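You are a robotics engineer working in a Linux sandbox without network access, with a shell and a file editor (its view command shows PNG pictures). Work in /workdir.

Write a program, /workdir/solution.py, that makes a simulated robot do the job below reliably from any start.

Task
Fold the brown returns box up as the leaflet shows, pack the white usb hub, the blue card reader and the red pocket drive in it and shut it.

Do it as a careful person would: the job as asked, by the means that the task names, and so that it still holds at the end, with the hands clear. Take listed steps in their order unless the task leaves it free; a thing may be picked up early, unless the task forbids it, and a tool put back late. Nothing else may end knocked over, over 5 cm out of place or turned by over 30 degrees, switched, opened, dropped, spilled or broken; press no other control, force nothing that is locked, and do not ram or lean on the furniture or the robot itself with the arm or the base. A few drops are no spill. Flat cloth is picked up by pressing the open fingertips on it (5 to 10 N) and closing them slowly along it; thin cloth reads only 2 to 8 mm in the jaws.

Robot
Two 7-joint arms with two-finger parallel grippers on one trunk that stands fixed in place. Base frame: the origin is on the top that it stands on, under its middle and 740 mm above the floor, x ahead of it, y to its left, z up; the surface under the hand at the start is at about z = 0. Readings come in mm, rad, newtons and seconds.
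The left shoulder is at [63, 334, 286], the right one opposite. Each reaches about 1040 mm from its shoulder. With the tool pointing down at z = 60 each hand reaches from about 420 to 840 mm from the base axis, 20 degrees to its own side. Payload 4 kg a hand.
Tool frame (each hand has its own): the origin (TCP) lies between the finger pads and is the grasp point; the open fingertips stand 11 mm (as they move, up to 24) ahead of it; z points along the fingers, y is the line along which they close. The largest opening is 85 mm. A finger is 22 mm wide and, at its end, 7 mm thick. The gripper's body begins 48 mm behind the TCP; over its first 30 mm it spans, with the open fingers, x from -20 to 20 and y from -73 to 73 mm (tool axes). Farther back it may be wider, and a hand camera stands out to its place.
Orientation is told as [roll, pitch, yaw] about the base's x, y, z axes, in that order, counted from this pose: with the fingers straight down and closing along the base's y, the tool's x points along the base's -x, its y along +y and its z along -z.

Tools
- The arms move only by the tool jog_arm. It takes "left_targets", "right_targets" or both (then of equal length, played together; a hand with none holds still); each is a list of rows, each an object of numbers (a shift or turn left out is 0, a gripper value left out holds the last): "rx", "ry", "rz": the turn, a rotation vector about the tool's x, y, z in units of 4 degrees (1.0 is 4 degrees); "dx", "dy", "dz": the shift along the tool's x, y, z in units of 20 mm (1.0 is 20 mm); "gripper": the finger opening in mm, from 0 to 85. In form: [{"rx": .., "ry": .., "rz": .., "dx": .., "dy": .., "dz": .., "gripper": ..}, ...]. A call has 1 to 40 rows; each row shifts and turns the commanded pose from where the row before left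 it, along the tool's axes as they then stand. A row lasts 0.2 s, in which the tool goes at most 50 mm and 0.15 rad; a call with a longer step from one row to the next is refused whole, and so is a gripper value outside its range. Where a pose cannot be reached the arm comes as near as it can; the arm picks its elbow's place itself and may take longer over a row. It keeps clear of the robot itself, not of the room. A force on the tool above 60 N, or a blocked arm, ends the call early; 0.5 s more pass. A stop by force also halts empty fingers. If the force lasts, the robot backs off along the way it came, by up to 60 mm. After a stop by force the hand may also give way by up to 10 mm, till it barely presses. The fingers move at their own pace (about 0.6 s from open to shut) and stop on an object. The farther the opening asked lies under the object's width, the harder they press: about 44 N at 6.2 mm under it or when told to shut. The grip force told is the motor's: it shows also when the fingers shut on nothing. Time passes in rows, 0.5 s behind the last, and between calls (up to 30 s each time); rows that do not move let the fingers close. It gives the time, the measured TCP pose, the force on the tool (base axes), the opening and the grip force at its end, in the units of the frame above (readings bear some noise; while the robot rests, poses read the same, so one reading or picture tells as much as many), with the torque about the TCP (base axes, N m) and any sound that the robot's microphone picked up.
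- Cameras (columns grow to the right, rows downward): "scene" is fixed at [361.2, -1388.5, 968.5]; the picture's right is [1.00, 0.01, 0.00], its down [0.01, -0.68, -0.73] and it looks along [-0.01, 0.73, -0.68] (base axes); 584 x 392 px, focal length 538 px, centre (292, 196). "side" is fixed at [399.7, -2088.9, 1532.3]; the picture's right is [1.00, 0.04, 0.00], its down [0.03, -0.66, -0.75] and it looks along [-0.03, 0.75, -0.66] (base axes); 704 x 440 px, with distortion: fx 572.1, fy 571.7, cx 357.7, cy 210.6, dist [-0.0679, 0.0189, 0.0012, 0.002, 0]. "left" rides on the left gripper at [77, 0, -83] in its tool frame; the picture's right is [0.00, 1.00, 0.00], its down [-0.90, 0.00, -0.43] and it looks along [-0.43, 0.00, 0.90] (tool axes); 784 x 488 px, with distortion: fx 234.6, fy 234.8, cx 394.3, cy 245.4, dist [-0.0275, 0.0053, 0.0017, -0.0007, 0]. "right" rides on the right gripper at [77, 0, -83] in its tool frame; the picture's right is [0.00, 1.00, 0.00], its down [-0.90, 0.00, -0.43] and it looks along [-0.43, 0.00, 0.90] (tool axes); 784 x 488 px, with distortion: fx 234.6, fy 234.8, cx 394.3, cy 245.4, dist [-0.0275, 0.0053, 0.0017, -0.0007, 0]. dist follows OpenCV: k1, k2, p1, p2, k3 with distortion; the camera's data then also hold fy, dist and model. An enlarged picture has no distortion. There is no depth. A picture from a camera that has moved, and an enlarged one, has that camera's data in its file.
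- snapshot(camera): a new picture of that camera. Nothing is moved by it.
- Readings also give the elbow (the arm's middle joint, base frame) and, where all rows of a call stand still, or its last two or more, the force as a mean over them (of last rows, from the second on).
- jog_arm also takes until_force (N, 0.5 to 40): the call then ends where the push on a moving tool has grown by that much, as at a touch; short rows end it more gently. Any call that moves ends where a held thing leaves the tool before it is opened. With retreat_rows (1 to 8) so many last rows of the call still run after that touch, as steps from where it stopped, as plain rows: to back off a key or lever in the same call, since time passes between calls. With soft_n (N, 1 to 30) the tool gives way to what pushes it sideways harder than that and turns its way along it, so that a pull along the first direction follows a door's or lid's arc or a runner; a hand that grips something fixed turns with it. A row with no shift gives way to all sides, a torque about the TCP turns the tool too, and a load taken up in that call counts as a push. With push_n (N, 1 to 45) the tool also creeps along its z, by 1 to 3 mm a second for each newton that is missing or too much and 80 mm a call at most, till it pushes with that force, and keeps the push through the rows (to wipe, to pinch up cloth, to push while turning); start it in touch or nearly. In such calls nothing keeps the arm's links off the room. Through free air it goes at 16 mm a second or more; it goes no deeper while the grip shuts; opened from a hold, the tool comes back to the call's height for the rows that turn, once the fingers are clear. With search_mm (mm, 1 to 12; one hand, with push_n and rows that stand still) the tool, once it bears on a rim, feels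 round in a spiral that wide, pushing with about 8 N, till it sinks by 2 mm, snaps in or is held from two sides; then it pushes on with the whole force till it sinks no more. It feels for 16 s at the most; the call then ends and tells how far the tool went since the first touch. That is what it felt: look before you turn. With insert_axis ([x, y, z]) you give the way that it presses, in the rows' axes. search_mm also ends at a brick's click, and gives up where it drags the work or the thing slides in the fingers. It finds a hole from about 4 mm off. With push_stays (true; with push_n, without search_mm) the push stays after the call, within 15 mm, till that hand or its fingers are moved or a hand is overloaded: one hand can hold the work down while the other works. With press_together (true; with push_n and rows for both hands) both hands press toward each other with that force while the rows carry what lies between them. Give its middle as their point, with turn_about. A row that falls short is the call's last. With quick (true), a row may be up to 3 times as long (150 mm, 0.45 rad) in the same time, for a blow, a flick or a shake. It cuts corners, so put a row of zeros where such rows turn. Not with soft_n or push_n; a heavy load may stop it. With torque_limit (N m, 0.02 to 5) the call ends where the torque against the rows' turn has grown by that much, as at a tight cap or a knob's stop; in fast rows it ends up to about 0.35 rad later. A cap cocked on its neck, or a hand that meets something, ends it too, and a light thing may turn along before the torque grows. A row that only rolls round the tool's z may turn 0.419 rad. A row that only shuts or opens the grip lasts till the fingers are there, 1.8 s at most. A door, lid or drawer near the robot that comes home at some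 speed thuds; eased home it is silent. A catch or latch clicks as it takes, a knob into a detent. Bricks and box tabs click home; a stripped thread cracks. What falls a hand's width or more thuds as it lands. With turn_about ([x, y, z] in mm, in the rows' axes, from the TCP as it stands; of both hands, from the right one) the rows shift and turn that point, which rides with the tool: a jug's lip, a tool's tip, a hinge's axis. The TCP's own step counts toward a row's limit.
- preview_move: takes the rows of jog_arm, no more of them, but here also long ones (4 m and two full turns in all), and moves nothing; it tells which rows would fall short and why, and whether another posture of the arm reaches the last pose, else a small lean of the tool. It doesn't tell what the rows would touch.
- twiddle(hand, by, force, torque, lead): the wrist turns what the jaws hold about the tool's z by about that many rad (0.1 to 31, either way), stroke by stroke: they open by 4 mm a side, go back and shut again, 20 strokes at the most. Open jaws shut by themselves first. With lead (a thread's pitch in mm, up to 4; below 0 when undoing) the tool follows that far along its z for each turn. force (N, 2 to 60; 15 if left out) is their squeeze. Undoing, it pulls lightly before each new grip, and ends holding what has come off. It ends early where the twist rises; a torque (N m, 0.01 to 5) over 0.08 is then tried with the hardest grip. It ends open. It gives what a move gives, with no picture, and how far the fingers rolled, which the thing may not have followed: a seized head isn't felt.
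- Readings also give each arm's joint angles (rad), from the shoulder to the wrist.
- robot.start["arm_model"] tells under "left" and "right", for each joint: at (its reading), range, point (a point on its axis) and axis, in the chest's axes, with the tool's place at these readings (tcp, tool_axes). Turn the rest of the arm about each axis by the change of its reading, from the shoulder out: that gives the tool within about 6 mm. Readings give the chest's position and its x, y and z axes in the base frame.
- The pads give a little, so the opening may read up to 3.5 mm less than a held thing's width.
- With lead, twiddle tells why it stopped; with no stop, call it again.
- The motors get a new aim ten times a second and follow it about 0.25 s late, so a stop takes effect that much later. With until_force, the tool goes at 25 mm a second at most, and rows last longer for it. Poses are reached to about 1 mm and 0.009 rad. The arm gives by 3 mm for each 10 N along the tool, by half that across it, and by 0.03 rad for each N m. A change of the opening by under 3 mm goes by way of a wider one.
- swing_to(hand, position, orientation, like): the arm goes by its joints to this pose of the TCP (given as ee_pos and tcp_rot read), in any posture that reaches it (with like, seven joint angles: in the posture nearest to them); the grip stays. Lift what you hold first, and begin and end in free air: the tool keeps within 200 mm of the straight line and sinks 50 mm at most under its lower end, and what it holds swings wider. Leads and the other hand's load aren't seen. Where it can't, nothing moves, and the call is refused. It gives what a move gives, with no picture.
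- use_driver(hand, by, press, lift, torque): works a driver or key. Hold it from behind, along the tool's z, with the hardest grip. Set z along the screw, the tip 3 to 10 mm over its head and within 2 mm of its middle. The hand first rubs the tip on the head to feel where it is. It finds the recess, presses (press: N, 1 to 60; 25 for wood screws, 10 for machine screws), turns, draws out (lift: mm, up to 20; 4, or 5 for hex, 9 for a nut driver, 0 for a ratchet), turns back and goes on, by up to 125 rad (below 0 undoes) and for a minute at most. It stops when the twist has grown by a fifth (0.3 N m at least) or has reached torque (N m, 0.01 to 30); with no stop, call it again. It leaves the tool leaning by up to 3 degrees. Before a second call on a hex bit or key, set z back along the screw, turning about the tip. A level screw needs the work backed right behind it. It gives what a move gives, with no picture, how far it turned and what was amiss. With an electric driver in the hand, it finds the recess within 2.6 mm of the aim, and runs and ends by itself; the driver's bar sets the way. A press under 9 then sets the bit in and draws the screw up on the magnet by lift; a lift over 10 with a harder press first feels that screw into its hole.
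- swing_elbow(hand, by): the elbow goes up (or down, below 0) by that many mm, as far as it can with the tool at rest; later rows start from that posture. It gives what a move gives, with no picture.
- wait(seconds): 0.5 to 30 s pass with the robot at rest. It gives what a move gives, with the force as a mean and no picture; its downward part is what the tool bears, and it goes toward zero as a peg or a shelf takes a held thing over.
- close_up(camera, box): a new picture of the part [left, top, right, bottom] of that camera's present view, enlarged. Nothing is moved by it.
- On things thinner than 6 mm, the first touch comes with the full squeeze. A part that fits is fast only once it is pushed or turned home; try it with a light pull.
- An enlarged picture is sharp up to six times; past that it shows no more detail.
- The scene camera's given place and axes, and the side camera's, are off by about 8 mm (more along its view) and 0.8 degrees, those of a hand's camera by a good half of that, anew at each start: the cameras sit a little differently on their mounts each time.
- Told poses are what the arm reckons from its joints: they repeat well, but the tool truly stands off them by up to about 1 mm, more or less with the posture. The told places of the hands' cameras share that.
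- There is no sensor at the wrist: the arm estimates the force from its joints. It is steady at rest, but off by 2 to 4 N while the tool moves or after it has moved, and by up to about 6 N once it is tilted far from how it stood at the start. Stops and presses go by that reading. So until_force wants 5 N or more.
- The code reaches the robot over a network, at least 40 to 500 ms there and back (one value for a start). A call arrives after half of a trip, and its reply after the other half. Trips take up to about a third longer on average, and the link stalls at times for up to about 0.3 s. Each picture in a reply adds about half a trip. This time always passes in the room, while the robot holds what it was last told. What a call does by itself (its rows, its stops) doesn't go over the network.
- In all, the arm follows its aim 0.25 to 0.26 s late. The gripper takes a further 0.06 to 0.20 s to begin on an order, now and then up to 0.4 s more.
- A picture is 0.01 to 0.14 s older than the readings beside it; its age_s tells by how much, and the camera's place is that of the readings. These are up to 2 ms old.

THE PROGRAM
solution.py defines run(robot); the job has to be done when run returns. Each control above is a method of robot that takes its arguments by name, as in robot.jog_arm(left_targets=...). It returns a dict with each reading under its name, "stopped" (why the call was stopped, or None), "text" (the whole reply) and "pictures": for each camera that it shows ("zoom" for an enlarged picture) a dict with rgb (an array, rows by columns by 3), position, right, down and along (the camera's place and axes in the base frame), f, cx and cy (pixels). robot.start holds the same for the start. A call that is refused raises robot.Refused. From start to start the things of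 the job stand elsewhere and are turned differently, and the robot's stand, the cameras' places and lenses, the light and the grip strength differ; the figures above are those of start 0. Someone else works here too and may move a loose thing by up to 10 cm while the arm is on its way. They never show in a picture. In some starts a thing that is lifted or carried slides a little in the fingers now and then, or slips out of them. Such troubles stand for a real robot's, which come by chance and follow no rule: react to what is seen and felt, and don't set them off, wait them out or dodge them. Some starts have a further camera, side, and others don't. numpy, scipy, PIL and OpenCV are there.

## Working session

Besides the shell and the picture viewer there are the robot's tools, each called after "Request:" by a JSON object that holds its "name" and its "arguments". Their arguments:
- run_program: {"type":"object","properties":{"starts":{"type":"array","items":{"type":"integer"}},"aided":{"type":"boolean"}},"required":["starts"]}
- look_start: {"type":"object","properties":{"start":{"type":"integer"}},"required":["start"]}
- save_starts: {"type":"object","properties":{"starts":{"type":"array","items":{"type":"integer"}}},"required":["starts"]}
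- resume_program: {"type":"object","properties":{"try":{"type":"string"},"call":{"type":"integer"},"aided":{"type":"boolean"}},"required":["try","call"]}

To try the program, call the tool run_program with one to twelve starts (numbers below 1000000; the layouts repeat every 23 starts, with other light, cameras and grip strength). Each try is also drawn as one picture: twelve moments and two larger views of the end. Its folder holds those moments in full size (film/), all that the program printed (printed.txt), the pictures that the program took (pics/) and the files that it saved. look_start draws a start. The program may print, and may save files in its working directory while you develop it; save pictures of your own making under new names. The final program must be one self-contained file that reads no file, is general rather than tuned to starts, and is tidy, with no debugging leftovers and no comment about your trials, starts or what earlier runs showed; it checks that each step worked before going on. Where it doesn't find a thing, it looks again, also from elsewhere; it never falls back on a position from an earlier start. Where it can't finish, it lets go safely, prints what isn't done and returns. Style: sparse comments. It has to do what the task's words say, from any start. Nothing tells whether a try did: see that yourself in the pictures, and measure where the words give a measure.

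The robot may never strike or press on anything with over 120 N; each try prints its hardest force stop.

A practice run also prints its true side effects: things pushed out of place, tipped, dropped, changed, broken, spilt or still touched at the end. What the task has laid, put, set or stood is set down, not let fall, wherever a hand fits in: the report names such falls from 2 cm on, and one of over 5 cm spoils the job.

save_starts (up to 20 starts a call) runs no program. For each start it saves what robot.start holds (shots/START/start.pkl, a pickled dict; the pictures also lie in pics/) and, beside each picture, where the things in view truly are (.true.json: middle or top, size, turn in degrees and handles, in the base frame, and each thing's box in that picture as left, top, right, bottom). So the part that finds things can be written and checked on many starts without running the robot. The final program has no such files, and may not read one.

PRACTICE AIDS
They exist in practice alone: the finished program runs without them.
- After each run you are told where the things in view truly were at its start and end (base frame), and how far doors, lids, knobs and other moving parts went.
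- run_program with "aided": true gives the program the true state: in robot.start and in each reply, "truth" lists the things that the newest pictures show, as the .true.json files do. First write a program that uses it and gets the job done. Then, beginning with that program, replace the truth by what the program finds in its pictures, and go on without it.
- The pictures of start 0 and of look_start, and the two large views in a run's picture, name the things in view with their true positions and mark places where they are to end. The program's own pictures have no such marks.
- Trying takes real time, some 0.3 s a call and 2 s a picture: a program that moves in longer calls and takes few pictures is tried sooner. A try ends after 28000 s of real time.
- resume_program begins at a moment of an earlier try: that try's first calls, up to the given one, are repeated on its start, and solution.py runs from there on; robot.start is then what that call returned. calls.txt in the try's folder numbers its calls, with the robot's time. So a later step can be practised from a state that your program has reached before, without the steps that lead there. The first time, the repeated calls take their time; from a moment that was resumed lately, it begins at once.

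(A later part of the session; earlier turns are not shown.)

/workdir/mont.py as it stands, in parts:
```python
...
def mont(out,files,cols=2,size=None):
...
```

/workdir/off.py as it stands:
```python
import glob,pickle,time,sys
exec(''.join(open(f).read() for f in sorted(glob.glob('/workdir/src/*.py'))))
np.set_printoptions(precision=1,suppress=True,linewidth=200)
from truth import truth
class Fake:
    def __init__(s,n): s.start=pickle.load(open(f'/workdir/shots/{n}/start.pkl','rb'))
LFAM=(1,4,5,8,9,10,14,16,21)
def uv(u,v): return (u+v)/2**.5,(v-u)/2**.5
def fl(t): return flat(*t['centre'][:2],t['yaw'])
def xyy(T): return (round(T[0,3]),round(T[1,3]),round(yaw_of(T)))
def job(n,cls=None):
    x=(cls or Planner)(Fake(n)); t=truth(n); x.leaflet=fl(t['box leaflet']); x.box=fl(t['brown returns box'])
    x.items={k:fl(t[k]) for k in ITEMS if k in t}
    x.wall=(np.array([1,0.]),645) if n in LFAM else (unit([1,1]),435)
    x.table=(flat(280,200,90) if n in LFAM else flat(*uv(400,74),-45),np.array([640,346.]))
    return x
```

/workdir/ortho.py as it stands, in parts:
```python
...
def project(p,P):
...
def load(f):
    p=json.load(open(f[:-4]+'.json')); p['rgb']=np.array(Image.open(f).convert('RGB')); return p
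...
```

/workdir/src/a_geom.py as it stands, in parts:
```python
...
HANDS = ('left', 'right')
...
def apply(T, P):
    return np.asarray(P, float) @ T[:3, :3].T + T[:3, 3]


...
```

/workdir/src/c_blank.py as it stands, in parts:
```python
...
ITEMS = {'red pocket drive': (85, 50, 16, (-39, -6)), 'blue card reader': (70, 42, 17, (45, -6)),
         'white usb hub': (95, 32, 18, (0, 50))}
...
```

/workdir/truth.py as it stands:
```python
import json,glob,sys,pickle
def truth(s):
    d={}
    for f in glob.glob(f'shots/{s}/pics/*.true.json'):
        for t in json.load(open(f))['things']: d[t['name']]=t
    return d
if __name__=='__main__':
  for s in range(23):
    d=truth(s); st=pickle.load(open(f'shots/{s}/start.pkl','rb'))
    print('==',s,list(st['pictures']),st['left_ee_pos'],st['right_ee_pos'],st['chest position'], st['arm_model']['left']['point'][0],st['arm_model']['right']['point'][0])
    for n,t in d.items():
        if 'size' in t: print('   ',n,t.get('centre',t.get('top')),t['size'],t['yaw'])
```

```bash
cd /workdir && cat mont.py ortho.py; ls runs/060_start12 runs/060_start12/pics | head -30; ls runs/060_start12/pics | wc -l; python3 -c "
import pickle,glob
m,s=pickle.load(open(glob.glob('runs/060_start12/**/shots.pkl',recursive=True)[0],'rb'))
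for a in s: print(a['n'],a['hand'][0],a['why'][-2:],end='; ')
print(s[3]['truth']['brown returns box'], s[3]['truth'].keys())
"; ls shots/0 shots/0/pics; cat shots/0/pics/000_left.json
```

```text
import sys
from PIL import Image, ImageDraw
def mont(out,files,cols=2,size=None):
    ims=[Image.open(f).convert('RGB') for f in files]
    w,h=size or (max(i.size[0] for i in ims),max(i.size[1] for i in ims))
    rows=(len(ims)+cols-1)//cols
    W=Image.new('RGB',(w*cols,h*rows))
    for k,(i,f) in enumerate(zip(ims,files)):
        s=min(w/i.size[0],h/i.size[1])
        if size: i=i.resize((int(i.size[0]*s),int(i.size[1]*s)),Image.LANCZOS)
        ImageDraw.Draw(i).text((3,3),f.split('/')[-1],fill=(255,255,0))
        W.paste(i,(w*(k%cols),h*(k//cols)))
    W.save(out)
if __name__=='__main__':
    a=sys.argv
    size=None
    if 'x' in a[3] and a[3][0].isdigit() and '.' not in a[3]:
        size=tuple(map(int,a[3].split('x'))); files=a[4:]
    else: files=a[3:]
    mont(a[1],files,int(a[2]),size)
import numpy as np, cv2, pickle, json
from PIL import Image
def project(p,P):
    d=np.asarray(P,float)-np.asarray(p['position'])
    z=d@np.asarray(p['along']); x=d@np.asarray(p['right'])/z; y=d@np.asarray(p['down'])/z
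    ok=z>1
    if p.get('dist') is not None:
        k1,k2,p1,p2,k3=p['dist']; r2=x*x+y*y; ok&=r2<5
        k=1+k1*r2+k2*r2**2+k3*r2**3
        x,y=x*k+2*p1*x*y+p2*(r2+2*x*x),y*k+p1*(r2+2*y*y)+2*p2*x*y
    return np.where(ok,p['f']*x+p['cx'],-99),np.where(ok,p.get('fy',p['f'])*y+p['cy'],-99)
def ortho(p,c,yaw,ext,res,z=0):
    # image right = frame x, image up = frame y
    xs=np.arange(ext[0],ext[1],res); ys=np.arange(ext[3],ext[2],-res)
    X,Y=np.meshgrid(xs,ys); a=np.radians(yaw)
    P=np.stack([c[0]+X*np.cos(a)-Y*np.sin(a),c[1]+X*np.sin(a)+Y*np.cos(a),0*X+z],-1)
    u,v=project(p,P)
    return cv2.remap(p['rgb'],(u-.5).astype('f4'),(v-.5).astype('f4'),cv2.INTER_LINEAR)
def load(f):
    p=json.load(open(f[:-4]+'.json')); p['rgb']=np.array(Image.open(f).convert('RGB')); return p
if __name__=='__main__':
    from truth import truth
    T=[]
    for s in range(23):
        st=pickle.load(open(f'shots/{s}/start.pkl','rb'))
        o=ortho(st['pictures']['side'],(0,0),-90,(-1000,1100,-400,1000),6).copy()
        for x in range(-400,1000,200): cv2.line(o,(0,int((1000-x)/6)),(1000,int((1000-x)/6)),(255,255,0) if x==0 else (90,90,90),1)
        for y in range(-1000,1100,200): cv2.line(o,(int((y+1000)/6),0),(int((y+1000)/6),1000),(255,255,0) if y==0 else (90,90,90),1)
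        cv2.putText(o,str(s),(5,20),0,.7,(255,0,0),2)
        T.append(o)
    T+=[T[0]*0]*2
    Image.fromarray(np.vstack([np.hstack(T[i*5:i*5+5]) for i in range(5)])).save('v/m.png')
runs/060_start12:
calls.txt
film
film.png
pics
printed.txt
shots.pkl
solution.py
state_115.pkl
state_147.pkl
state_172.pkl
state_18.pkl
state_197.pkl
state_222.pkl
state_262.pkl
state_289.pkl
state_321.pkl
state_357.pkl
state_390.pkl
state_440.pkl
state_472.pkl
state_499.pkl

runs/060_start12/pics:
000_left.json
000_left.png
000_right.json
000_right.png
000_scene.json
000_scene.png
350
3 l ['dev_run', 'survey']; 4 r ['dev_run', 'survey']; 6 l ['dev_run', 'survey']; 9 l ['dev_run', 'survey']; 11 l ['dev_run', 'survey']; 14 r ['dev_run', 'survey']; 16 r ['dev_run', 'survey']; 18 r ['dev_run', 'survey']; 21 r ['transfer', 'spot']; 31 r ['transfer', 'spot']; 34 r ['transfer', 'spot']; 44 r ['transfer', 'spot']; 47 r ['transfer', 'spot']; 57 r ['transfer', 'spot']; 60 l ['slide', 'glance']; 61 r ['slide', 'glance']; 68 r ['slide', 'overlook']; 70 l ['slide', 'glance']; 71 r ['slide', 'glance']; 79 r ['slide', 'overlook']; 83 l ['make', 'glance']; 84 r ['make', 'glance']; 91 l ['make', 'glance']; 92 r ['make', 'glance']; 115 r ['work', 'overlook']; 118 l ['make', 'glance']; 119 r ['make', 'glance']; 125 l ['make', 'glance']; 126 r ['make', 'glance']; 147 r ['work', 'overlook']; 150 l ['make', 'glance']; 151 r ['make', 'glance']; 157 l ['make', 'glance']; 158 r ['make', 'glance']; 172 r ['work', 'overlook']; 175 l ['make', 'glance']; 176 r ['make', 'glance']; 182 l ['make', 'glance']; 183 r ['make', 'glance']; 197 r ['work', 'overlook']; 200 l ['make', 'glance']; 201 r ['make', 'glance']; 207 l ['make', 'glance']; 208 r ['make', 'glance']; 222 r ['work', 'overlook']; 226 l ['slide', 'glance']; 227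 r ['slide', 'glance']; 236 r ['slide', 'overlook']; 239 l ['make', 'glance']; 240 r ['make', 'glance']; 247 l ['make', 'glance']; 248 r ['make', 'glance']; 262 r ['work', 'overlook']; 265 l ['make', 'glance']; 266 r ['make', 'glance']; 272 l ['make', 'glance']; 273 r ['make', 'glance']; 289 r ['work', 'overlook']; 292 l ['make', 'glance']; 293 r ['make', 'glance']; 299 l ['make', 'glance']; 300 r ['make', 'glance']; 321 r ['work', 'overlook']; 324 l ['make', 'glance']; 325 r ['make', 'glance']; 330 l ['make', 'glance']; 331 r ['make', 'glance']; 357 r ['work', 'overlook']; 360 l ['make', 'glance']; 361 r ['make', 'glance']; 368 l ['make', 'glance']; 369 r ['make', 'glance']; 390 r ['work', 'overlook']; 394 l ['slide', 'glance']; 395 r ['slide', 'glance']; 405 r ['slide', 'overlook']; 410 l ['make', 'glance']; 411 r ['make', 'glance']; 417 l ['make', 'glance']; 418 r ['make', 'glance']; 440 l ['work', 'overlook']; 443 l ['make', 'glance']; 444 r ['make', 'glance']; 450 l ['make', 'glance']; 451 r ['make', 'glance']; 472 l ['work', 'overlook']; 475 l ['make', 'glance']; 476 r ['make', 'glance']; 482 l ['make', 'glance']; 483 r ['make', 'glance']; 499 r ['work', 'overlook']; 502 r ['transfer', 'spot']; 513 r ['transfer', 'spot']; 516 r ['transfer', 'spot']; 526 r ['transfer', 'spot']; 530 r ['transfer', 'spot']; 540 r ['transfer', 'spot']; 544 l ['make', 'glance']; 545 r ['make', 'glance']; 548 l ['make', 'glance']; 549 r ['make', 'glance']; 574 r ['work', 'overlook']; {'name': 'brown returns box', 'centre': [231.0, -211.0, 2.0], 'size': [193.0, 163.0, 3.0], 'yaw': 66.0, 'tilt': 0, 'foot_top_z': [0.0, 3.0]} dict_keys(['brown returns box', 'white usb hub', 'inside', 'blue card reader', 'red pocket drive', 'box leaflet', 'left front ear', 'inner wall', 'wall top', 'right front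 ear', 'front wall', 'right side', 'left side', 'right back ear', 'back wall', 'right lid wing', 'lid', 'left back ear', 'left lid wing'])
shots/0:
pics
start.pkl

shots/0/pics:
000_left.json
000_left.png
000_left.true.json
000_right.json
000_right.png
000_right.true.json
000_scene.json
000_scene.png
000_scene.true.json
000_side.json
000_side.png
000_side.true.json
{"position": [298.1, -34.6, 358.4], "right": [-0.0004, 1.0, -0.0003], "down": [0.902, 0.0004, 0.4317], "along": [0.4317, -0.0002, -0.902], "f": 234.6, "cx": 394.3, "cy": 245.4, "fy": 234.8, "dist": [-0.0275, 0.0053, 0.0017, -0.0007, 0], "model": "radial", "age_s": 0.04}
```

```bash
cd /workdir && P=runs/060_start12/pics; python3 mont.py v/a.png 2 $P/003_left.png $P/004_right.png $P/006_left.png $P/014_right.png $P/115_right.png $P/222_right.png; python3 mont.py v/b.png 2 $P/321_right.png $P/440_left.png $P/499_right.png $P/513_right.png $P/574_right.png $P/207_left.png
```

```text
Traceback (most recent call last):
  File "/workdir/mont.py", line 20, in <module>
    mont(a[1],files,int(a[2]),size)
    ~~~~^^^^^^^^^^^^^^^^^^^^^^^^^^^
  File "/workdir/mont.py", line 4, in mont
    ims=[Image.open(f).convert('RGB') for f in files]
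         ~~~~~~~~~~^^^
FileNotFoundError: [Errno 2] No such file or directory: 'runs/060_start12/pics/003_left.png'
Traceback (most recent call last):
  File "/workdir/mont.py", line 20, in <module>
    mont(a[1],files,int(a[2]),size)
    ~~~~^^^^^^^^^^^^^^^^^^^^^^^^^^^
  File "/workdir/mont.py", line 4, in mont
    ims=[Image.open(f).convert('RGB') for f in files]
         ~~~~~~~~~~^^^
FileNotFoundError: [Errno 2] No such file or directory: 'runs/060_start12/pics/321_right.png'
```

View /workdir/v/a.png

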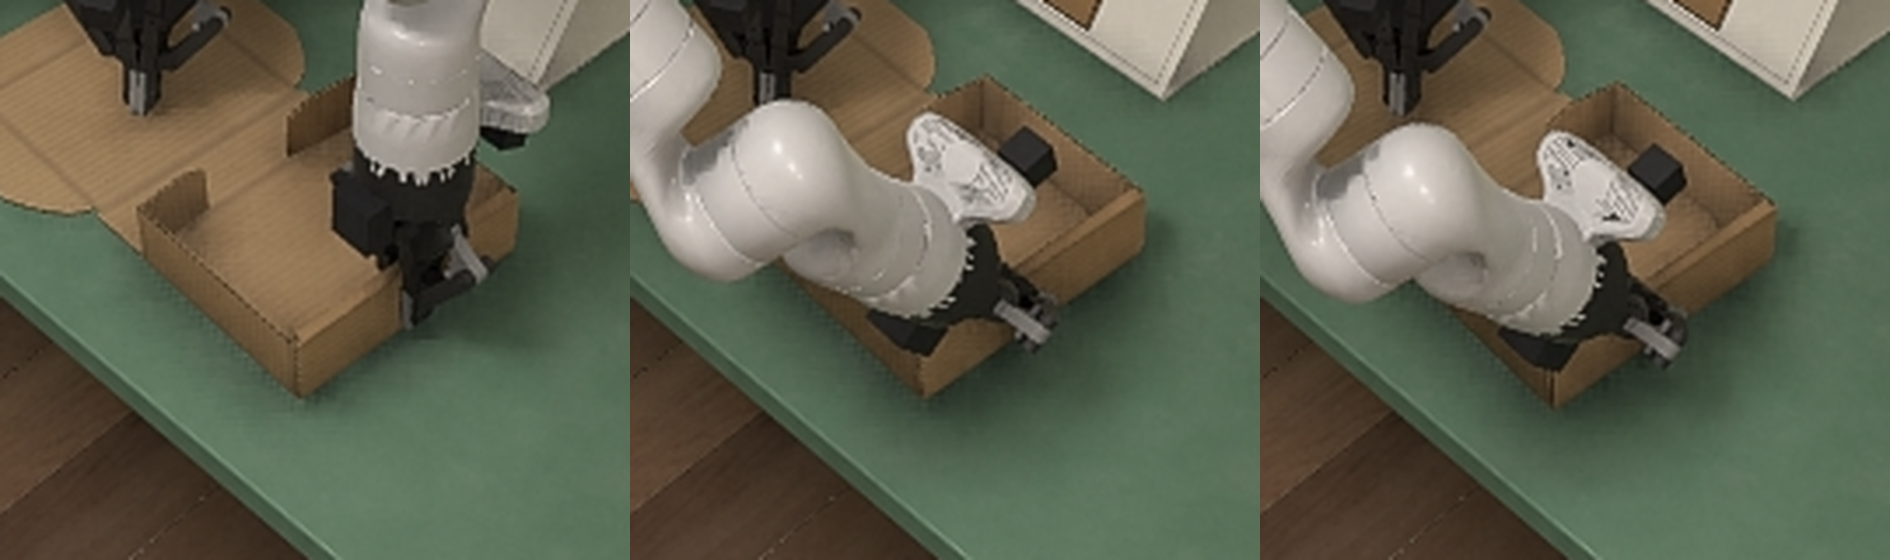

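View /workdir/v/b.png

```text
The path /workdir/v/b.png does not exist. Please provide a valid path.
```

```bash
cd /workdir && ls runs/060_start12/pics | grep png | tr '\n' ' '; head -c 1500 runs/060_start12/calls.txt; cat runs/060_start12/pics/001_*.json
```

```text
000_left.png 000_right.png 000_scene.png 000_side.png 004_left.png 005_right.png 008_left.png 012_left.png 015_left.png 019_right.png 022_right.png 025_right.png 029_right.png 034_scene.png 038_scene.png 041_right.png 045_right.png 050_scene.png 054_scene.png 057_right.png 061_right.png 066_scene.png 070_scene.png 073_right.png 077_left.png 078_right.png 086_right.png 089_left.png 090_right.png 099_right.png 104_left.png 105_right.png 113_left.png 114_right.png 122_scene.png 125_scene.png 127_scene.png 129_scene.png 132_scene.png 139_right.png 143_left.png 144_right.png 150_left.png 151_right.png 157_scene.png 160_scene.png 162_scene.png 164_scene.png 167_scene.png 174_right.png 178_left.png 179_right.png 185_left.png 186_right.png 189_scene.png 191_scene.png 200_right.png 204_left.png 205_right.png 211_left.png 212_right.png 215_scene.png 217_scene.png 226_right.png 230_left.png 231_right.png 237_left.png 238_right.png 241_scene.png 243_scene.png 252_right.png 257_left.png 258_right.png 261_scene.png 267_right.png 270_left.png 271_right.png 279_left.png 280_right.png 283_scene.png 285_scene.png 294_right.png 298_left.png 299_right.png 305_left.png 306_right.png 311_scene.png 315_scene.png 322_right.png 325_left.png 326_right.png 333_left.png 334_right.png 345_scene.png 348_scene.png 355_right.png 358_left.png 359_right.png 364_left.png 365_right.png 367_scene.png 369_scene.png 371_scene.png 373_scene.png 376_scene.png 378_scene.png 385_scene.png 391_right.png 394_left.png 395_right.png 402_left.png 403_right.png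 409_scene.png 412_scene.png 414_scene.png 416_scene.png 418_scene.png 424_right.png 428_left.png 429_right.png 432_scene.png 439_right.png 444_left.png 445_right.png 452_left.png 453_right.png 458_scene.png 461_scene.png 463_scene.png 465_scene.png 467_scene.png 475_left.png 478_left.png 479_right.png 485_left.png 486_right.png 492_scene.png 495_scene.png 497_scene.png 499_scene.png 507_left.png 510_left.png 511_right.png 516_scene.png 517_left.png 518_right.png 523_scene.png 527_scene.png 534_right.png 537_right.png 541_scene.png 545_scene.png 548_right.png 551_right.png 555_scene.png 558_scene.png 561_right.png 565_right.png 569_scene.png 572_scene.png 575_right.png 579_left.png 580_right.png 583_left.png 584_right.png 586_scene.png 588_scene.png 590_scene.png 592_scene.png 594_scene.png 596_scene.png 598_scene.png 600_scene.png 602_scene.png 609_right.png 1 3.5 s jog_arm
2 5.7 s jog_arm
3 5.9 s snapshot
4 6.3 s snapshot
5 12.2 s swing_to
6 12.4 s snapshot
7 15.4 s swing_to
8 24.7 s swing_to
9 24.9 s snapshot
10 38.8 s swing_to
11 39.0 s snapshot
12 41.4 s swing_to
13 44.8 s swing_to
14 45.1 s snapshot
15 53.0 s swing_to
16 53.2 s snapshot
17 60.3 s swing_to
18 60.5 s snapshot
19 92.0 s jog_arm
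20 95.2 s swing_to
21 95.4 s snapshot
22 97.1 s jog_arm
23 99.1 s jog_arm
24 100.7 s jog_arm
25 100.9 s snapshot
26 107.2 s jog_arm
27 109.1 s jog_arm
28 109.4 s snapshot
29 110.6 s jog_arm
30 112.6 s jog_arm
31 112.8 s snapshot
32 121.6 s jog_arm
33 125.1 s swing_to
34 125.3 s snapshot
35 127.0 s jog_arm
36 129.0 s jog_arm
37 130.8 s jog_arm
38 131.3 s snapshot
39 137.6 s jog_arm
40 139.5 s jog_arm
41 139.8 s snapshot
42 141.1 s jog_arm
43 143.0 s jog_arm
44 143.3 s snapshot
45 152.5 s jog_arm
46 158.7 s swing_to
47 158.9 s snapshot
48 160.6 s jog_arm
49 162.5 s jog_arm
50 164.5 s jog_arm
51 164.8 s snapshot
52 171.4 s jog_arm
53 173.8 s jog_arm
54 174.1 s snapshot
55 175.3 s jog_arm
56 177.3 s jog_arm
57 177.6 s snapshot
58 182.3 s jog_arm
59 186.4 s swing_to
60 186.7 s snapshot
61 187.1 s snapshot
62 188.8 s jog_arm
63 190.9 s jog_arm
64 193.2 s jog_arm
65 201.8 s jog_arm
66 203.3 s jog_arm
67 207.6 s swing_to
68 207.9 s snapshot
69 214.0 s swing_to
70 214.3 s snapshot
71 214.6 s snapshot
72 216.3 s jog_arm
73 218.5 s jog_arm
74 220.9 s jog_arm
75 224.8 s jog_arm
76 226.0 s jog_arm
77 227.7 s jog_arm
78 230.5 s swing_to
79 230.8 s snacat: 'runs/060_start12/pics/001_*.json': No such file or directory
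```

```bash
cd /workdir && cat > data.py <<'E'
import glob,pickle,json,os,numpy as np
from PIL import Image
def loadpic(f):
    p=json.load(open(f[:-4]+'.json')); p['rgb']=np.array(Image.open(f).convert('RGB')); p['file']=f; return p
def load(run):
    d=glob.glob('/workdir/runs/%s*'%run)[0]
    m,S=pickle.load(open(d+'/shots.pkl','rb'))
    F=sorted([f for f in glob.glob(d+'/pics/*.png') if f.endswith(('left.png','right.png')) and not os.path.basename(f).startswith('000_')],key=lambda f:int(os.path.basename(f).split('_')[0]))
    assert len(F)==len(S),(len(F),len(S))
    for s,f in zip(S,F):
        assert s['hand'] in f; s['file']=f
    return m,S
E
python3 -c "
from data import *; from mont import mont
m,S=load('060_start12'); D={s['n']:s['file'] for s in S}
mont('v/a.png',[D[n] for n in (3,4,6,14,115,222)],2); mont('v/b.png',[D[n] for n in (321,440,499,513,574,207)],2)
for r in ('056','059','060_start4','060_start1_','060_start9'):
    try: print(r,len(load(r.rstrip('_') if r!='060_start1_' else '060_start1/../060_start1')[1]))
    except Exception as e: print(r,e)
"; cat runs/060_start12/pics/008_left.json
```

```text
056 80
059 (38, 37)
060_start4 172
060_start1_ 6
060_start9 7
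{"position": [199.5, -198.0, 396.8], "right": [-0.9131, 0.4079, -0.0017], "down": [0.388, 0.8699, 0.3048], "along": [0.1258, 0.2776, -0.9524], "f": 234.6, "cx": 394.3, "cy": 245.4, "fy": 234.8, "dist": [-0.0275, 0.0053, 0.0017, -0.0007, 0], "model": "radial", "age_s": 0.032}
```

View /workdir/v/a.png

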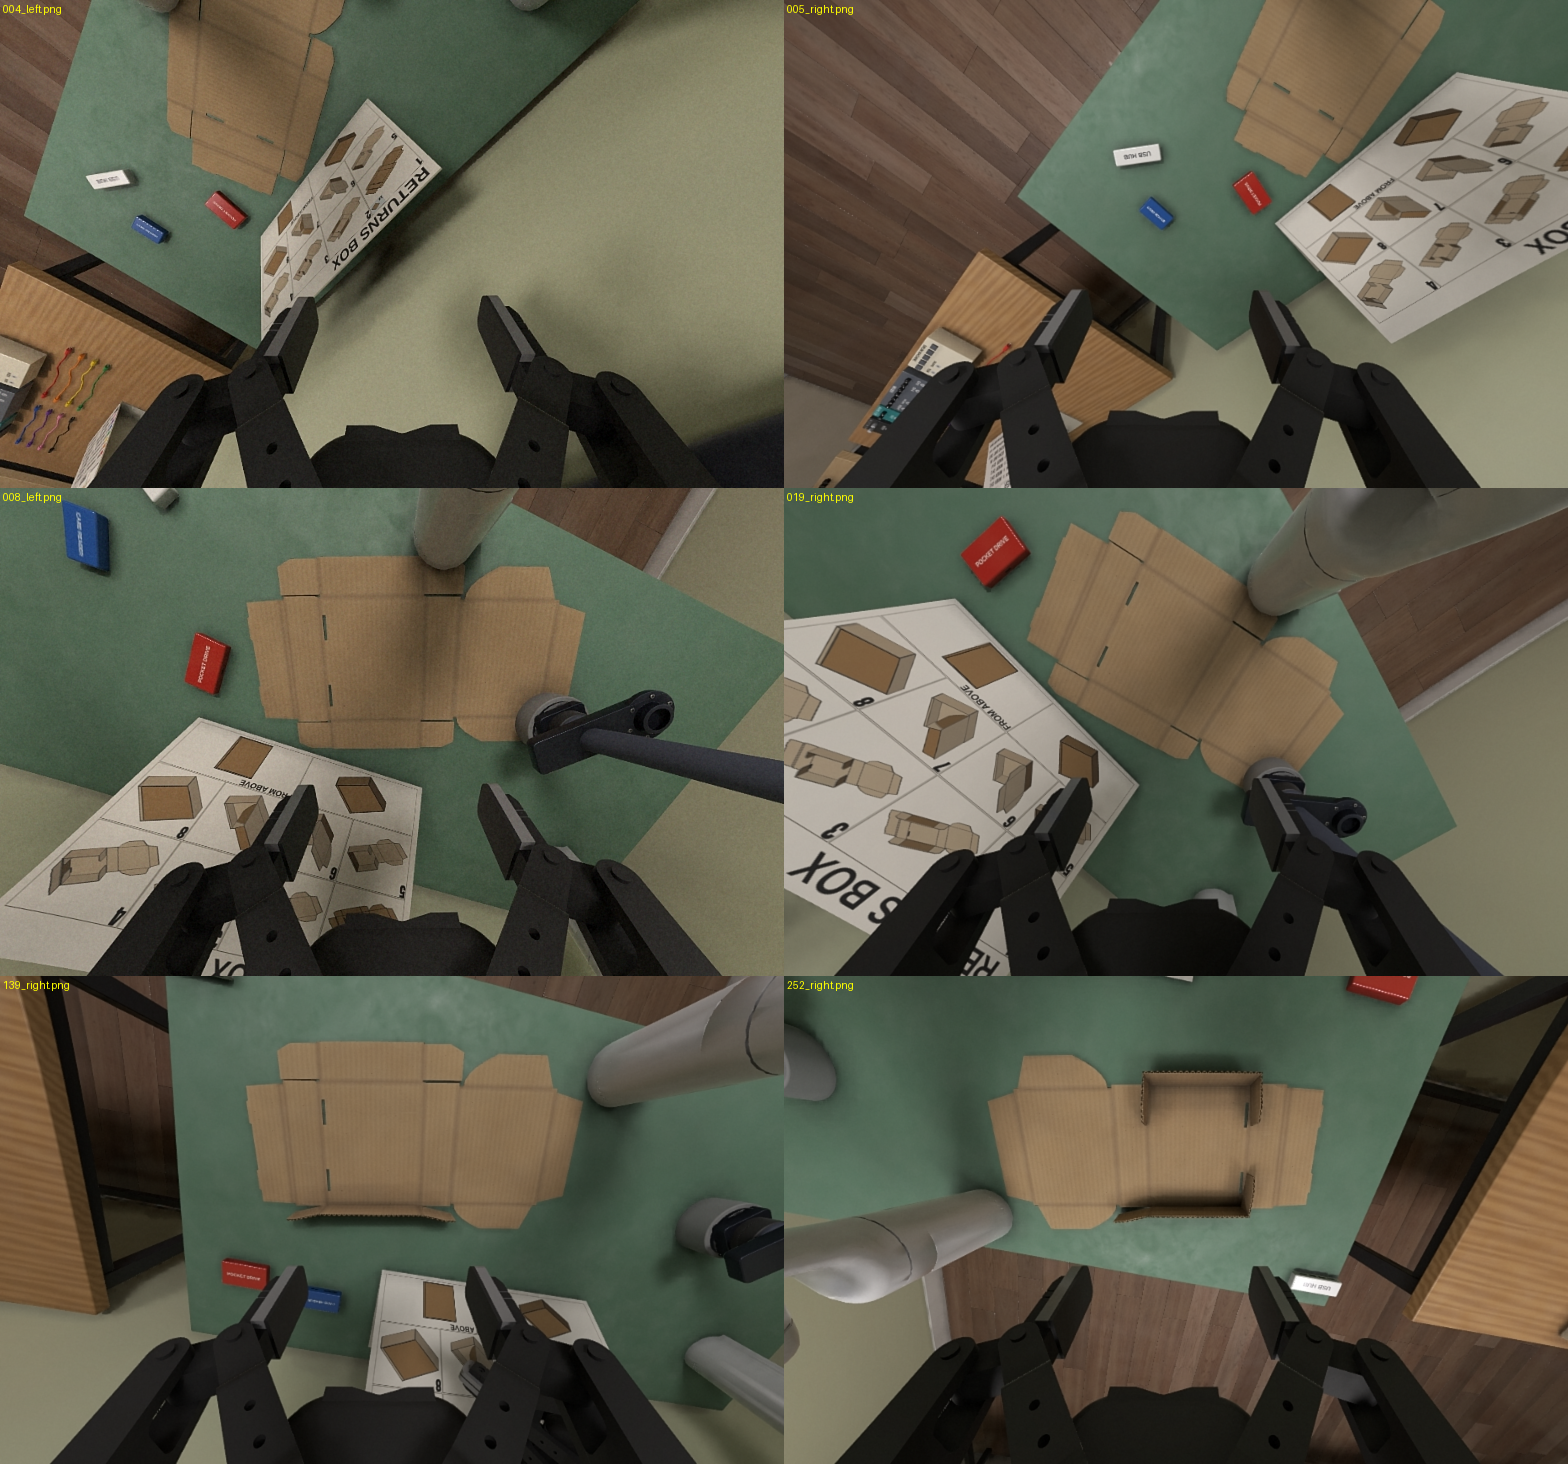

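View /workdir/v/b.png

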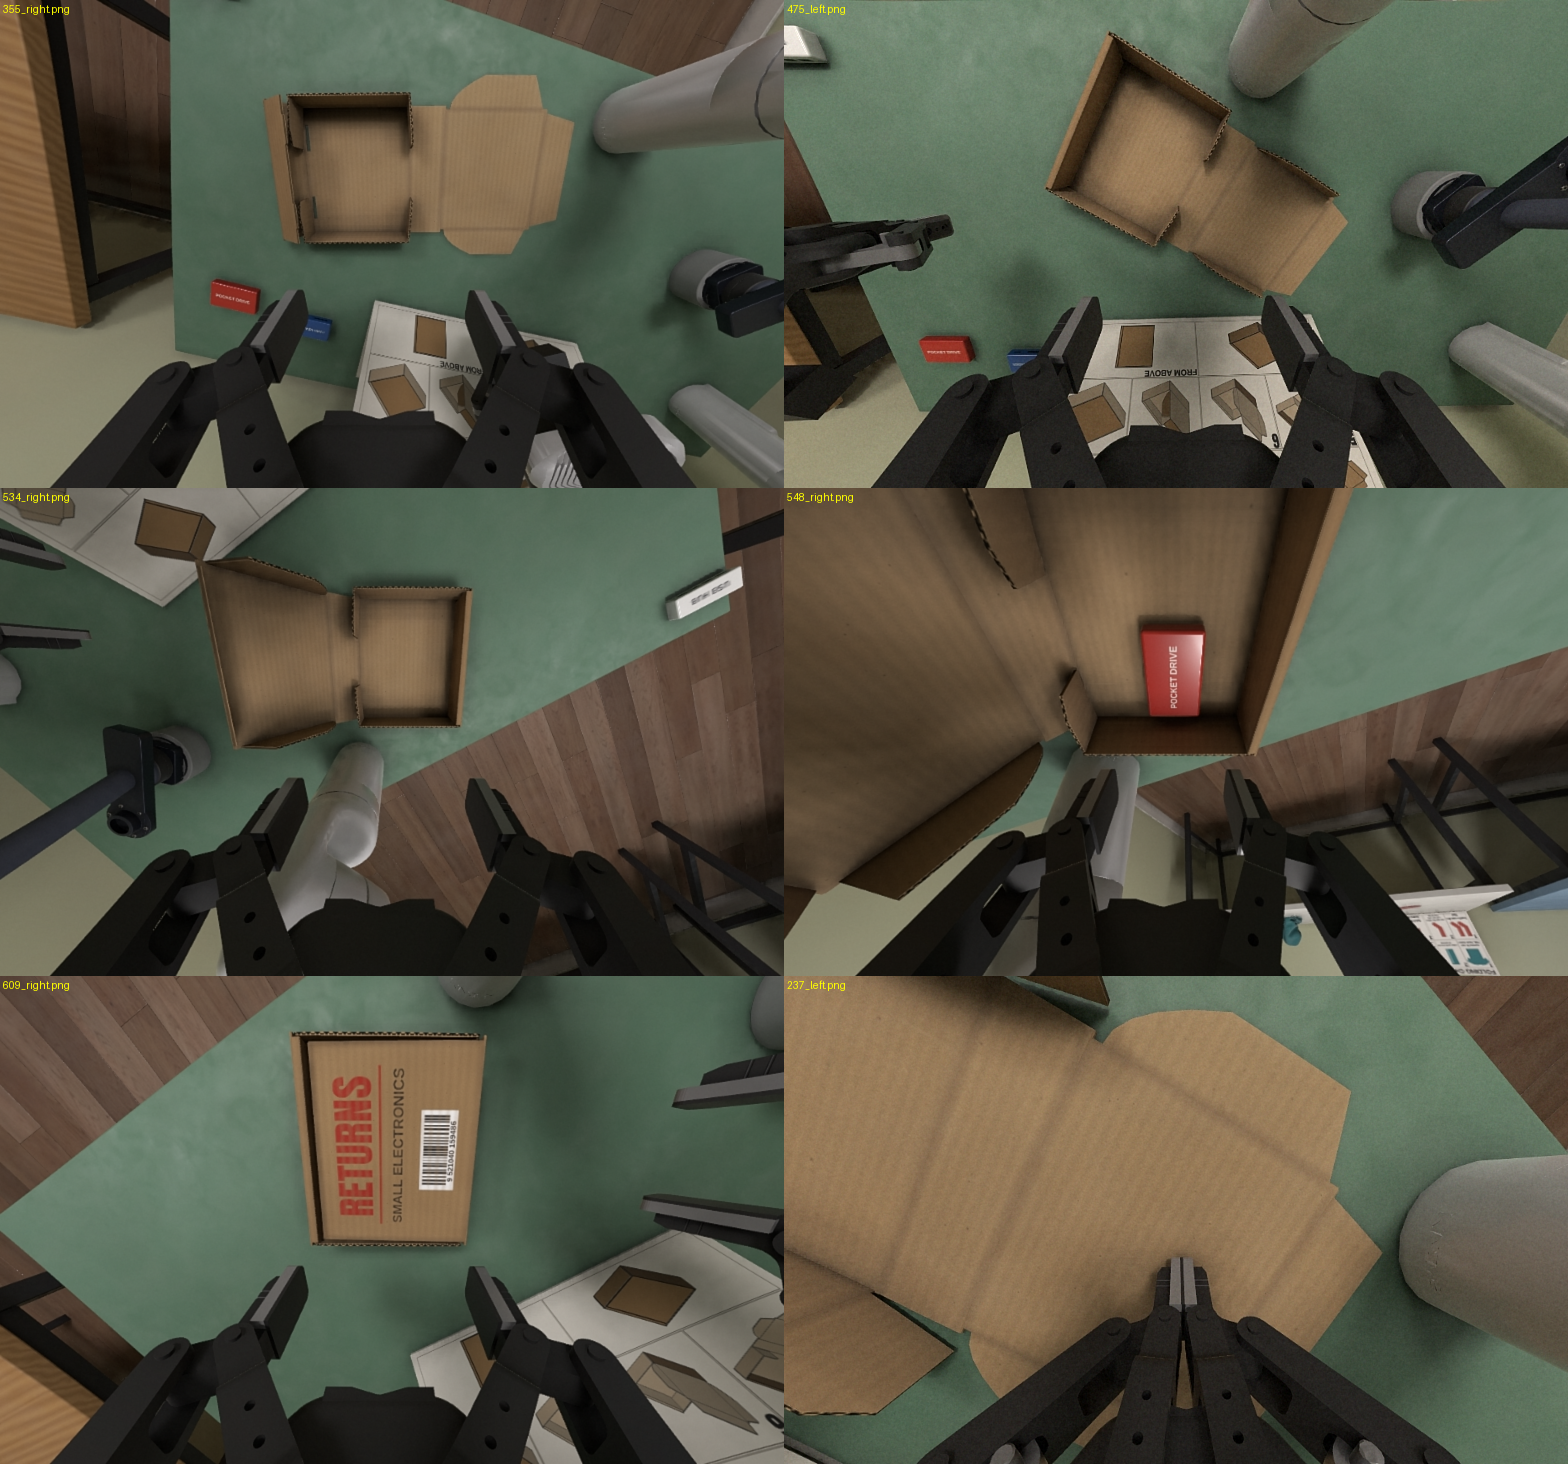

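Request:
{"name": "save_starts", "arguments": {"starts": [100,101,102,103,104,105,106,107,108,109,110,111,112,113,114,115,116,117,118,119]}}

```text
shots/100: start.pkl, pics/000_scene.true.json, pics/000_right.true.json, pics/000_left.true.json, pics/000_side.true.json
shots/101: start.pkl, pics/000_scene.true.json, pics/000_right.true.json, pics/000_left.true.json, pics/000_side.true.json
shots/102: start.pkl, pics/000_scene.true.json, pics/000_right.true.json, pics/000_left.true.json, pics/000_side.true.json
shots/103: start.pkl, pics/000_scene.true.json, pics/000_right.true.json, pics/000_left.true.json, pics/000_side.true.json
shots/104: start.pkl, pics/000_scene.true.json, pics/000_right.true.json, pics/000_left.true.json, pics/000_side.true.json
shots/105: start.pkl, pics/000_scene.true.json, pics/000_right.true.json, pics/000_left.true.json, pics/000_side.true.json
shots/106: start.pkl, pics/000_scene.true.json, pics/000_right.true.json, pics/000_left.true.json, pics/000_side.true.json
shots/107: start.pkl, pics/000_scene.true.json, pics/000_right.true.json, pics/000_left.true.json, pics/000_side.true.json
shots/108: start.pkl, pics/000_scene.true.json, pics/000_right.true.json, pics/000_left.true.json, pics/000_side.true.json
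shots/109: start.pkl, pics/000_scene.true.json, pics/000_right.true.json, pics/000_left.true.json, pics/000_side.true.json
shots/110: start.pkl, pics/000_scene.true.json, pics/000_right.true.json, pics/000_left.true.json, pics/000_side.true.json
shots/111: start.pkl, pics/000_scene.true.json, pics/000_right.true.json, pics/000_left.true.json, pics/000_side.true.json
shots/112: start.pkl, pics/000_scene.true.json, pics/000_right.true.json, pics/000_left.true.json, pics/000_side.true.json
shots/113: start.pkl, pics/000_scene.true.json, pics/000_right.true.json, pics/000_left.true.json, pics/000_side.true.json
shots/114: start.pkl, pics/000_scene.true.json, pics/000_right.true.json, pics/000_left.true.json, pics/000_side.true.json
shots/115: start.pkl, pics/000_scene.true.json, pics/000_right.true.json, pics/000_left.true.json, pics/000_side.true.json
shots/116: start.pkl, pics/000_scene.true.json, pics/000_right.true.json, pics/000_left.true.json, pics/000_side.true.json
shots/117: start.pkl, pics/000_scene.true.json, pics/000_right.true.json, pics/000_left.true.json, pics/000_side.true.json
shots/118: start.pkl, pics/000_scene.true.json, pics/000_right.true.json, pics/000_left.true.json, pics/000_side.true.json
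shots/119: start.pkl, pics/000_scene.true.json, pics/000_right.true.json, pics/000_left.true.json, pics/000_side.true.json
```

```bash
cd /workdir; python3 truth.py | grep -E "leaflet" | awk '{print NR-1,$3,$4,$NF}' | tr '\n' ';'; python3 mont.py v/a.png 5 390x262 $(for i in 0 1 2 3 4 5 6 7 8 9 10 11 12 13 14 15 16 17 18 19; do echo shots/$i/pics/000_scene.png; done)
```

```text
0 [486.0, -160.0, -48.0;1 [498.0, 158.0, -84.0;2 [429.0, -115.0, -39.0;3 [475.0, -56.0, -51.0;4 [410.0, 271.0, -88.0;5 [470.0, 247.0, -103.0;6 [464.0, -161.0, -41.0;7 [497.0, -110.0, -42.0;8 [458.0, 229.0, -72.0;9 [506.0, 244.0, -88.0;10 [470.0, 229.0, -76.0;11 [498.0, -107.0, -41.0;12 [464.0, -42.0, -44.0;13 [414.0, -73.0, -36.0;14 [483.0, 110.0, -87.0;15 [449.0, -57.0, -39.0;16 [458.0, 207.0, -82.0;17 [392.0, -49.0, -29.0;18 [483.0, -68.0, -51.0;19 [428.0, -64.0, -60.0;20 [457.0, -90.0, -48.0;21 [484.0, 306.0, -93.0;22 [420.0, -53.0, -55.0;
```

View /workdir/v/a.png

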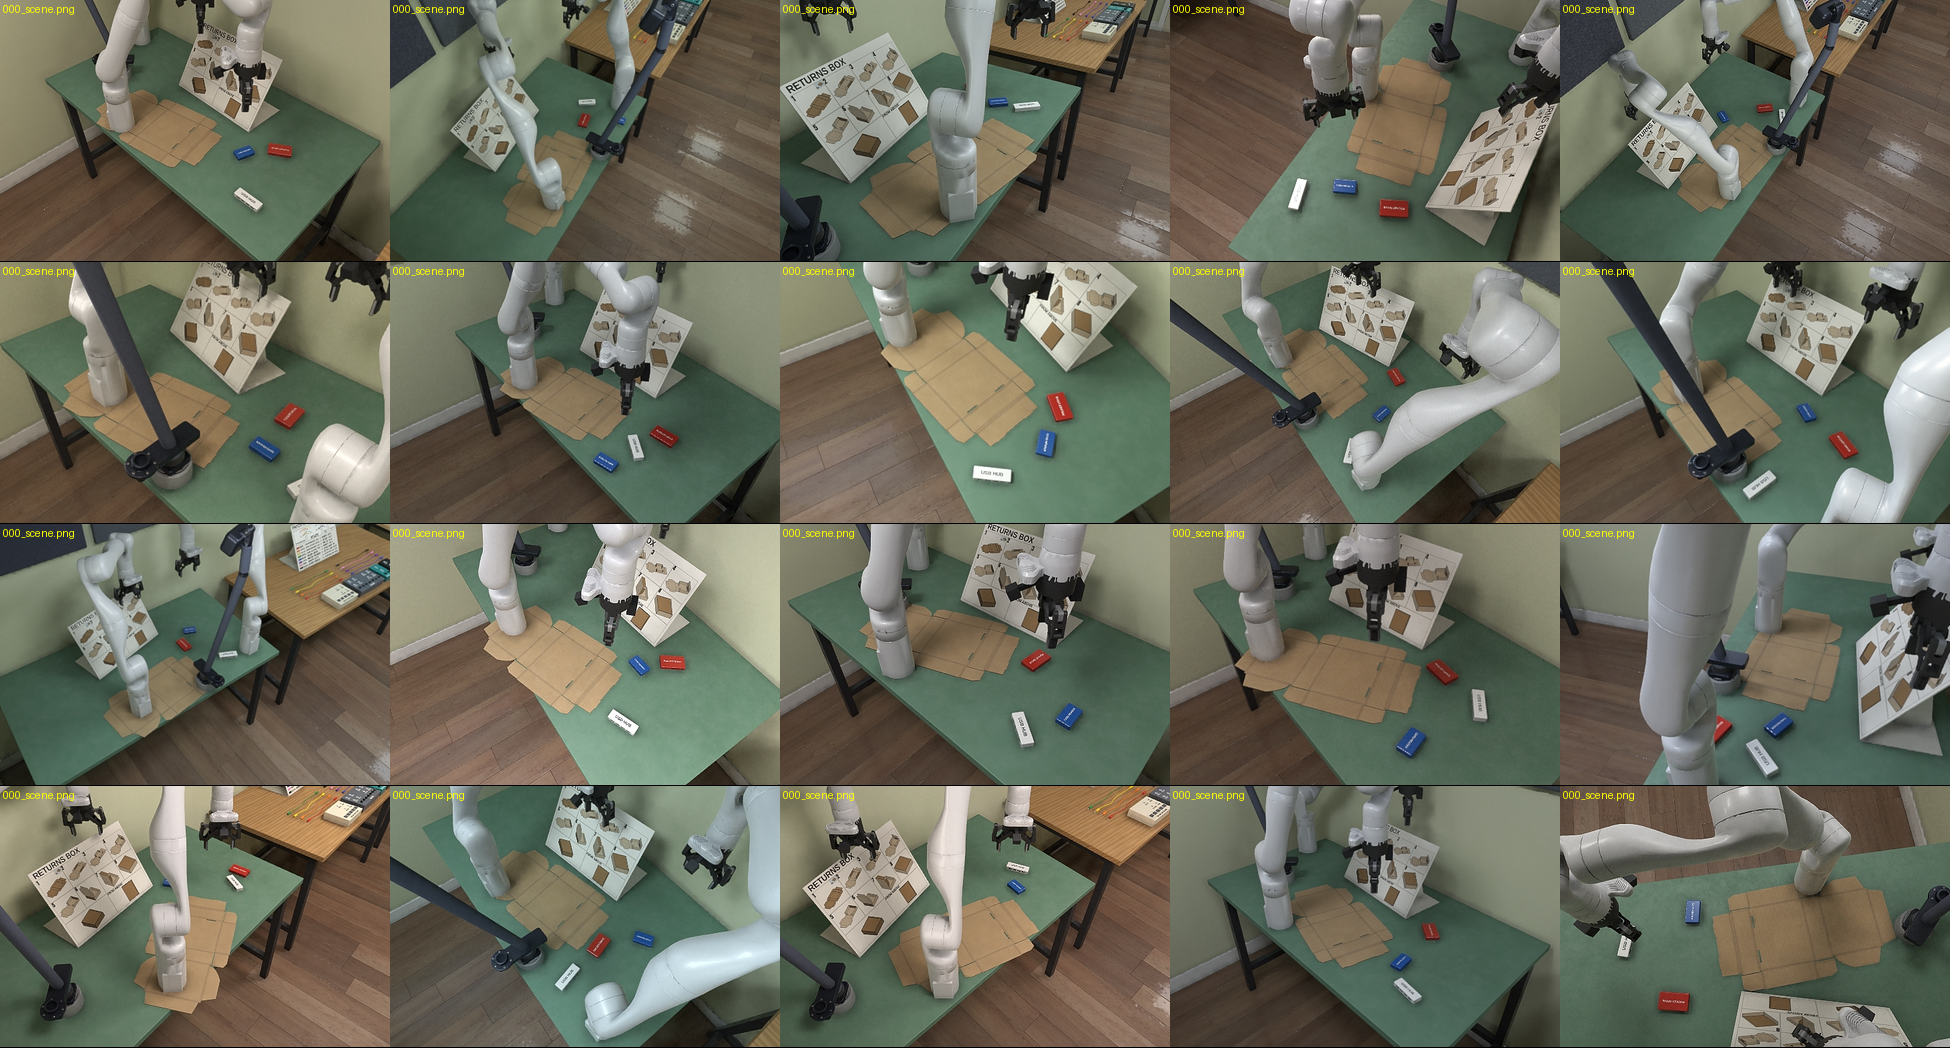

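```bash
cd /workdir && cat > p1.py <<'E'
from off import *
from ortho import project
import json
def chroma(rgb):
    L=np.log(cv2.GaussianBlur(rgb.astype('f4'),(0,0),.8)+3); return np.stack([L[...,0]-L[...,1],L[...,2]-L[...,1],L[...,1]],-1)
rows={}
for n in list(range(23))+list(range(100,120)):
    st=pickle.load(open(f'shots/{n}/start.pkl','rb')); t=truth(n)
    for cam,p in st['pictures'].items():
        C=chroma(p['rgb']); g=(C[...,0]<-.22)&(C[...,1]<.12)&(C[...,2]>3.7)
        if g.mean()<.02: print(n,cam,'no table',g.mean()); continue
        tb=np.median(C[g],0); rows.setdefault('table',[]).append(tb)
        rows.setdefault('tablespread',[]).append(np.diff(np.percentile(C[g],[5,95],axis=0),axis=0)[0])
        def samp(name,P):
            u,v=project(p,P); ok=(u>2)&(v>2)&(u<C.shape[1]-3)&(v<(C.shape[0]-3 if cam in('scene','side') else 280))
            if ok.mean()>.8: rows.setdefault(name,[]).append(np.median(C[v[ok].astype(int),u[ok].astype(int)],0)-tb)
        G=np.array([(x,y,0) for x in np.linspace(-1,1,7) for y in np.linspace(-1,1,7)])
        samp('card',apply(fl(t['brown returns box']),G*(120,130,0)+(0,0,3)))
        if cam in HANDS:
          for k in ITEMS:
            if k in t: samp(k,apply(fl(t[k]),G*(25,12,0)+(0,0,17)))
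          samp('leaflet',apply(fl(t['box leaflet']),[(x*190,-97+157*(y+1)/2.5,265*(y+1)/2.5) for x,y,_ in G]))
np.set_printoptions(precision=2)
for k,v in rows.items(): print(k,len(v),*np.percentile(v,[0,5,50,95,100],axis=0).T)
print(st['pictures']['left'].keys(), st['pictures']['scene'].keys(),t['box leaflet'])
for n in (0,8,100,101,102): 
    st=pickle.load(open(f'shots/{n}/start.pkl','rb')); print({k:(p['rgb'].shape,p['f'],p['cx'],p['cy'],p.get('dist'),p.get('model')) for k,p in st['pictures'].items()})
E
python3 p1.py
```

```text
5 left no table 3.1365005018400804e-05
7 side no table 9.684917355371901e-05
12 left no table 0.0015551814988290398
12 side no table 0.012164256198347108
15 left no table 0.007689653730344597
17 side no table 9.684917355371901e-06
19 left no table 0.008724698895951823
22 scene no table 0.009797840369024322
100 left no table 0.006931666109066577
110 left no table 0.008758677651388424
113 side no table 0.001352660123966942
114 right no table 0.0003293325526932084
114 side no table 0.014930914256198347
118 right no table 0.0025745441619270657
119 scene no table 0.01323123427453173
119 side no table 0.019883135330578512
table 156 [-0.35 -0.31 -0.25 -0.23 -0.22] [-0.33 -0.25 -0.18 -0.13 -0.06] [3.81 4.36 4.59 4.84 4.99]
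tablespread 156 [0.02 0.02 0.05 0.08 0.09] [0.04 0.05 0.07 0.15 0.21] [0.15 0.26 0.48 0.9  1.04]
card 95 [0.26 0.39 0.42 0.43 0.44] [-0.12 -0.11 -0.09 -0.05  0.1 ] [-0.05  0.08  0.18  0.34  0.46]
blue card reader 54 [-0.43 -0.35 -0.25  0.15  0.21] [0.22 0.34 0.7  0.76 0.78] [-0.47 -0.39 -0.24  0.62  0.88]
white usb hub 31 [0.2  0.23 0.24 0.26 0.26] [0.11 0.15 0.17 0.21 0.29] [0.48 0.54 0.66 1.   1.38]
leaflet 15 [0.23 0.24 0.26 0.27 0.27] [0.05 0.06 0.11 0.13 0.15] [0.19 0.25 0.49 0.6  0.62]
red pocket drive 35 [0.53 0.68 1.28 1.53 1.6 ] [-0.1  -0.07  0.03  0.18  0.26] [-1.13 -1.   -0.59  0.3   0.59]
dict_keys(['position', 'right', 'down', 'along', 'f', 'cx', 'cy', 'fy', 'dist', 'model', 'age_s', 'rgb']) dict_keys(['position', 'right', 'down', 'along', 'f', 'cx', 'cy', 'age_s', 'rgb']) {'name': 'box leaflet', 'centre': [410.0, 271.0, 133.0], 'size': [420.0, 193.0, 265.0], 'yaw': -88.0, 'tilt': 0, 'foot_top_z': [0.0, 265.0], 'box': [81, 78, 672, 274]}
{'scene': ((392, 584, 3), 538.5, 292.0, 196.0, None, None), 'right': ((488, 784, 3), 234.6, 394.3, 245.4, array([-0.03,  0.01,  0.  , -0.  ,  0.  ]), 'radial'), 'left': ((488, 784, 3), 234.6, 394.3, 245.4, array([-0.03,  0.01,  0.  , -0.  ,  0.  ]), 'radial'), 'side': ((440, 704, 3), 572.1, 357.7, 210.6, array([-0.07,  0.02,  0.  ,  0.  ,  0.  ]), 'radial')}
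{'scene': ((392, 584, 3), 366.9, 292.0, 196.0, None, None), 'right': ((488, 784, 3), 234.6, 394.3, 245.4, array([-0.03,  0.01,  0.  , -0.  ,  0.  ]), 'radial'), 'left': ((488, 784, 3), 234.6, 394.3, 245.4, array([-0.03,  0.01,  0.  , -0.  ,  0.  ]), 'radial'), 'side': ((440, 704, 3), 572.1, 357.7, 210.6, array([-0.07,  0.02,  0.  ,  0.  ,  0.  ]), 'radial')}
{'scene': ((392, 584, 3), 358.4, 292.0, 196.0, None, None), 'right': ((488, 784, 3), 234.6, 394.3, 245.4, array([-0.03,  0.01,  0.  , -0.  ,  0.  ]), 'radial'), 'left': ((488, 784, 3), 234.6, 394.3, 245.4, array([-0.03,  0.01,  0.  , -0.  ,  0.  ]), 'radial'), 'side': ((440, 704, 3), 572.1, 357.7, 210.6, array([-0.07,  0.02,  0.  ,  0.  ,  0.  ]), 'radial')}
{'scene': ((392, 584, 3), 396.5, 292.0, 196.0, None, None), 'right': ((488, 784, 3), 234.6, 394.3, 245.4, array([-0.03,  0.01,  0.  , -0.  ,  0.  ]), 'radial'), 'left': ((488, 784, 3), 234.6, 394.3, 245.4, array([-0.03,  0.01,  0.  , -0.  ,  0.  ]), 'radial'), 'side': ((440, 704, 3), 404.6, 357.7, 210.6, array([-0.07,  0.02,  0.  ,  0.  ,  0.  ]), 'radial')}
{'scene': ((392, 584, 3), 496.4, 292.0, 196.0, None, None), 'right': ((488, 784, 3), 234.6, 394.3, 245.4, array([-0.03,  0.01,  0.  , -0.  ,  0.  ]), 'radial'), 'left': ((488, 784, 3), 234.6, 394.3, 245.4, array([-0.03,  0.01,  0.  , -0.  ,  0.  ]), 'radial'), 'side': ((440, 704, 3), 427.0, 357.7, 210.6, array([-0.07,  0.02,  0.  ,  0.  ,  0.  ]), 'radial')}
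```

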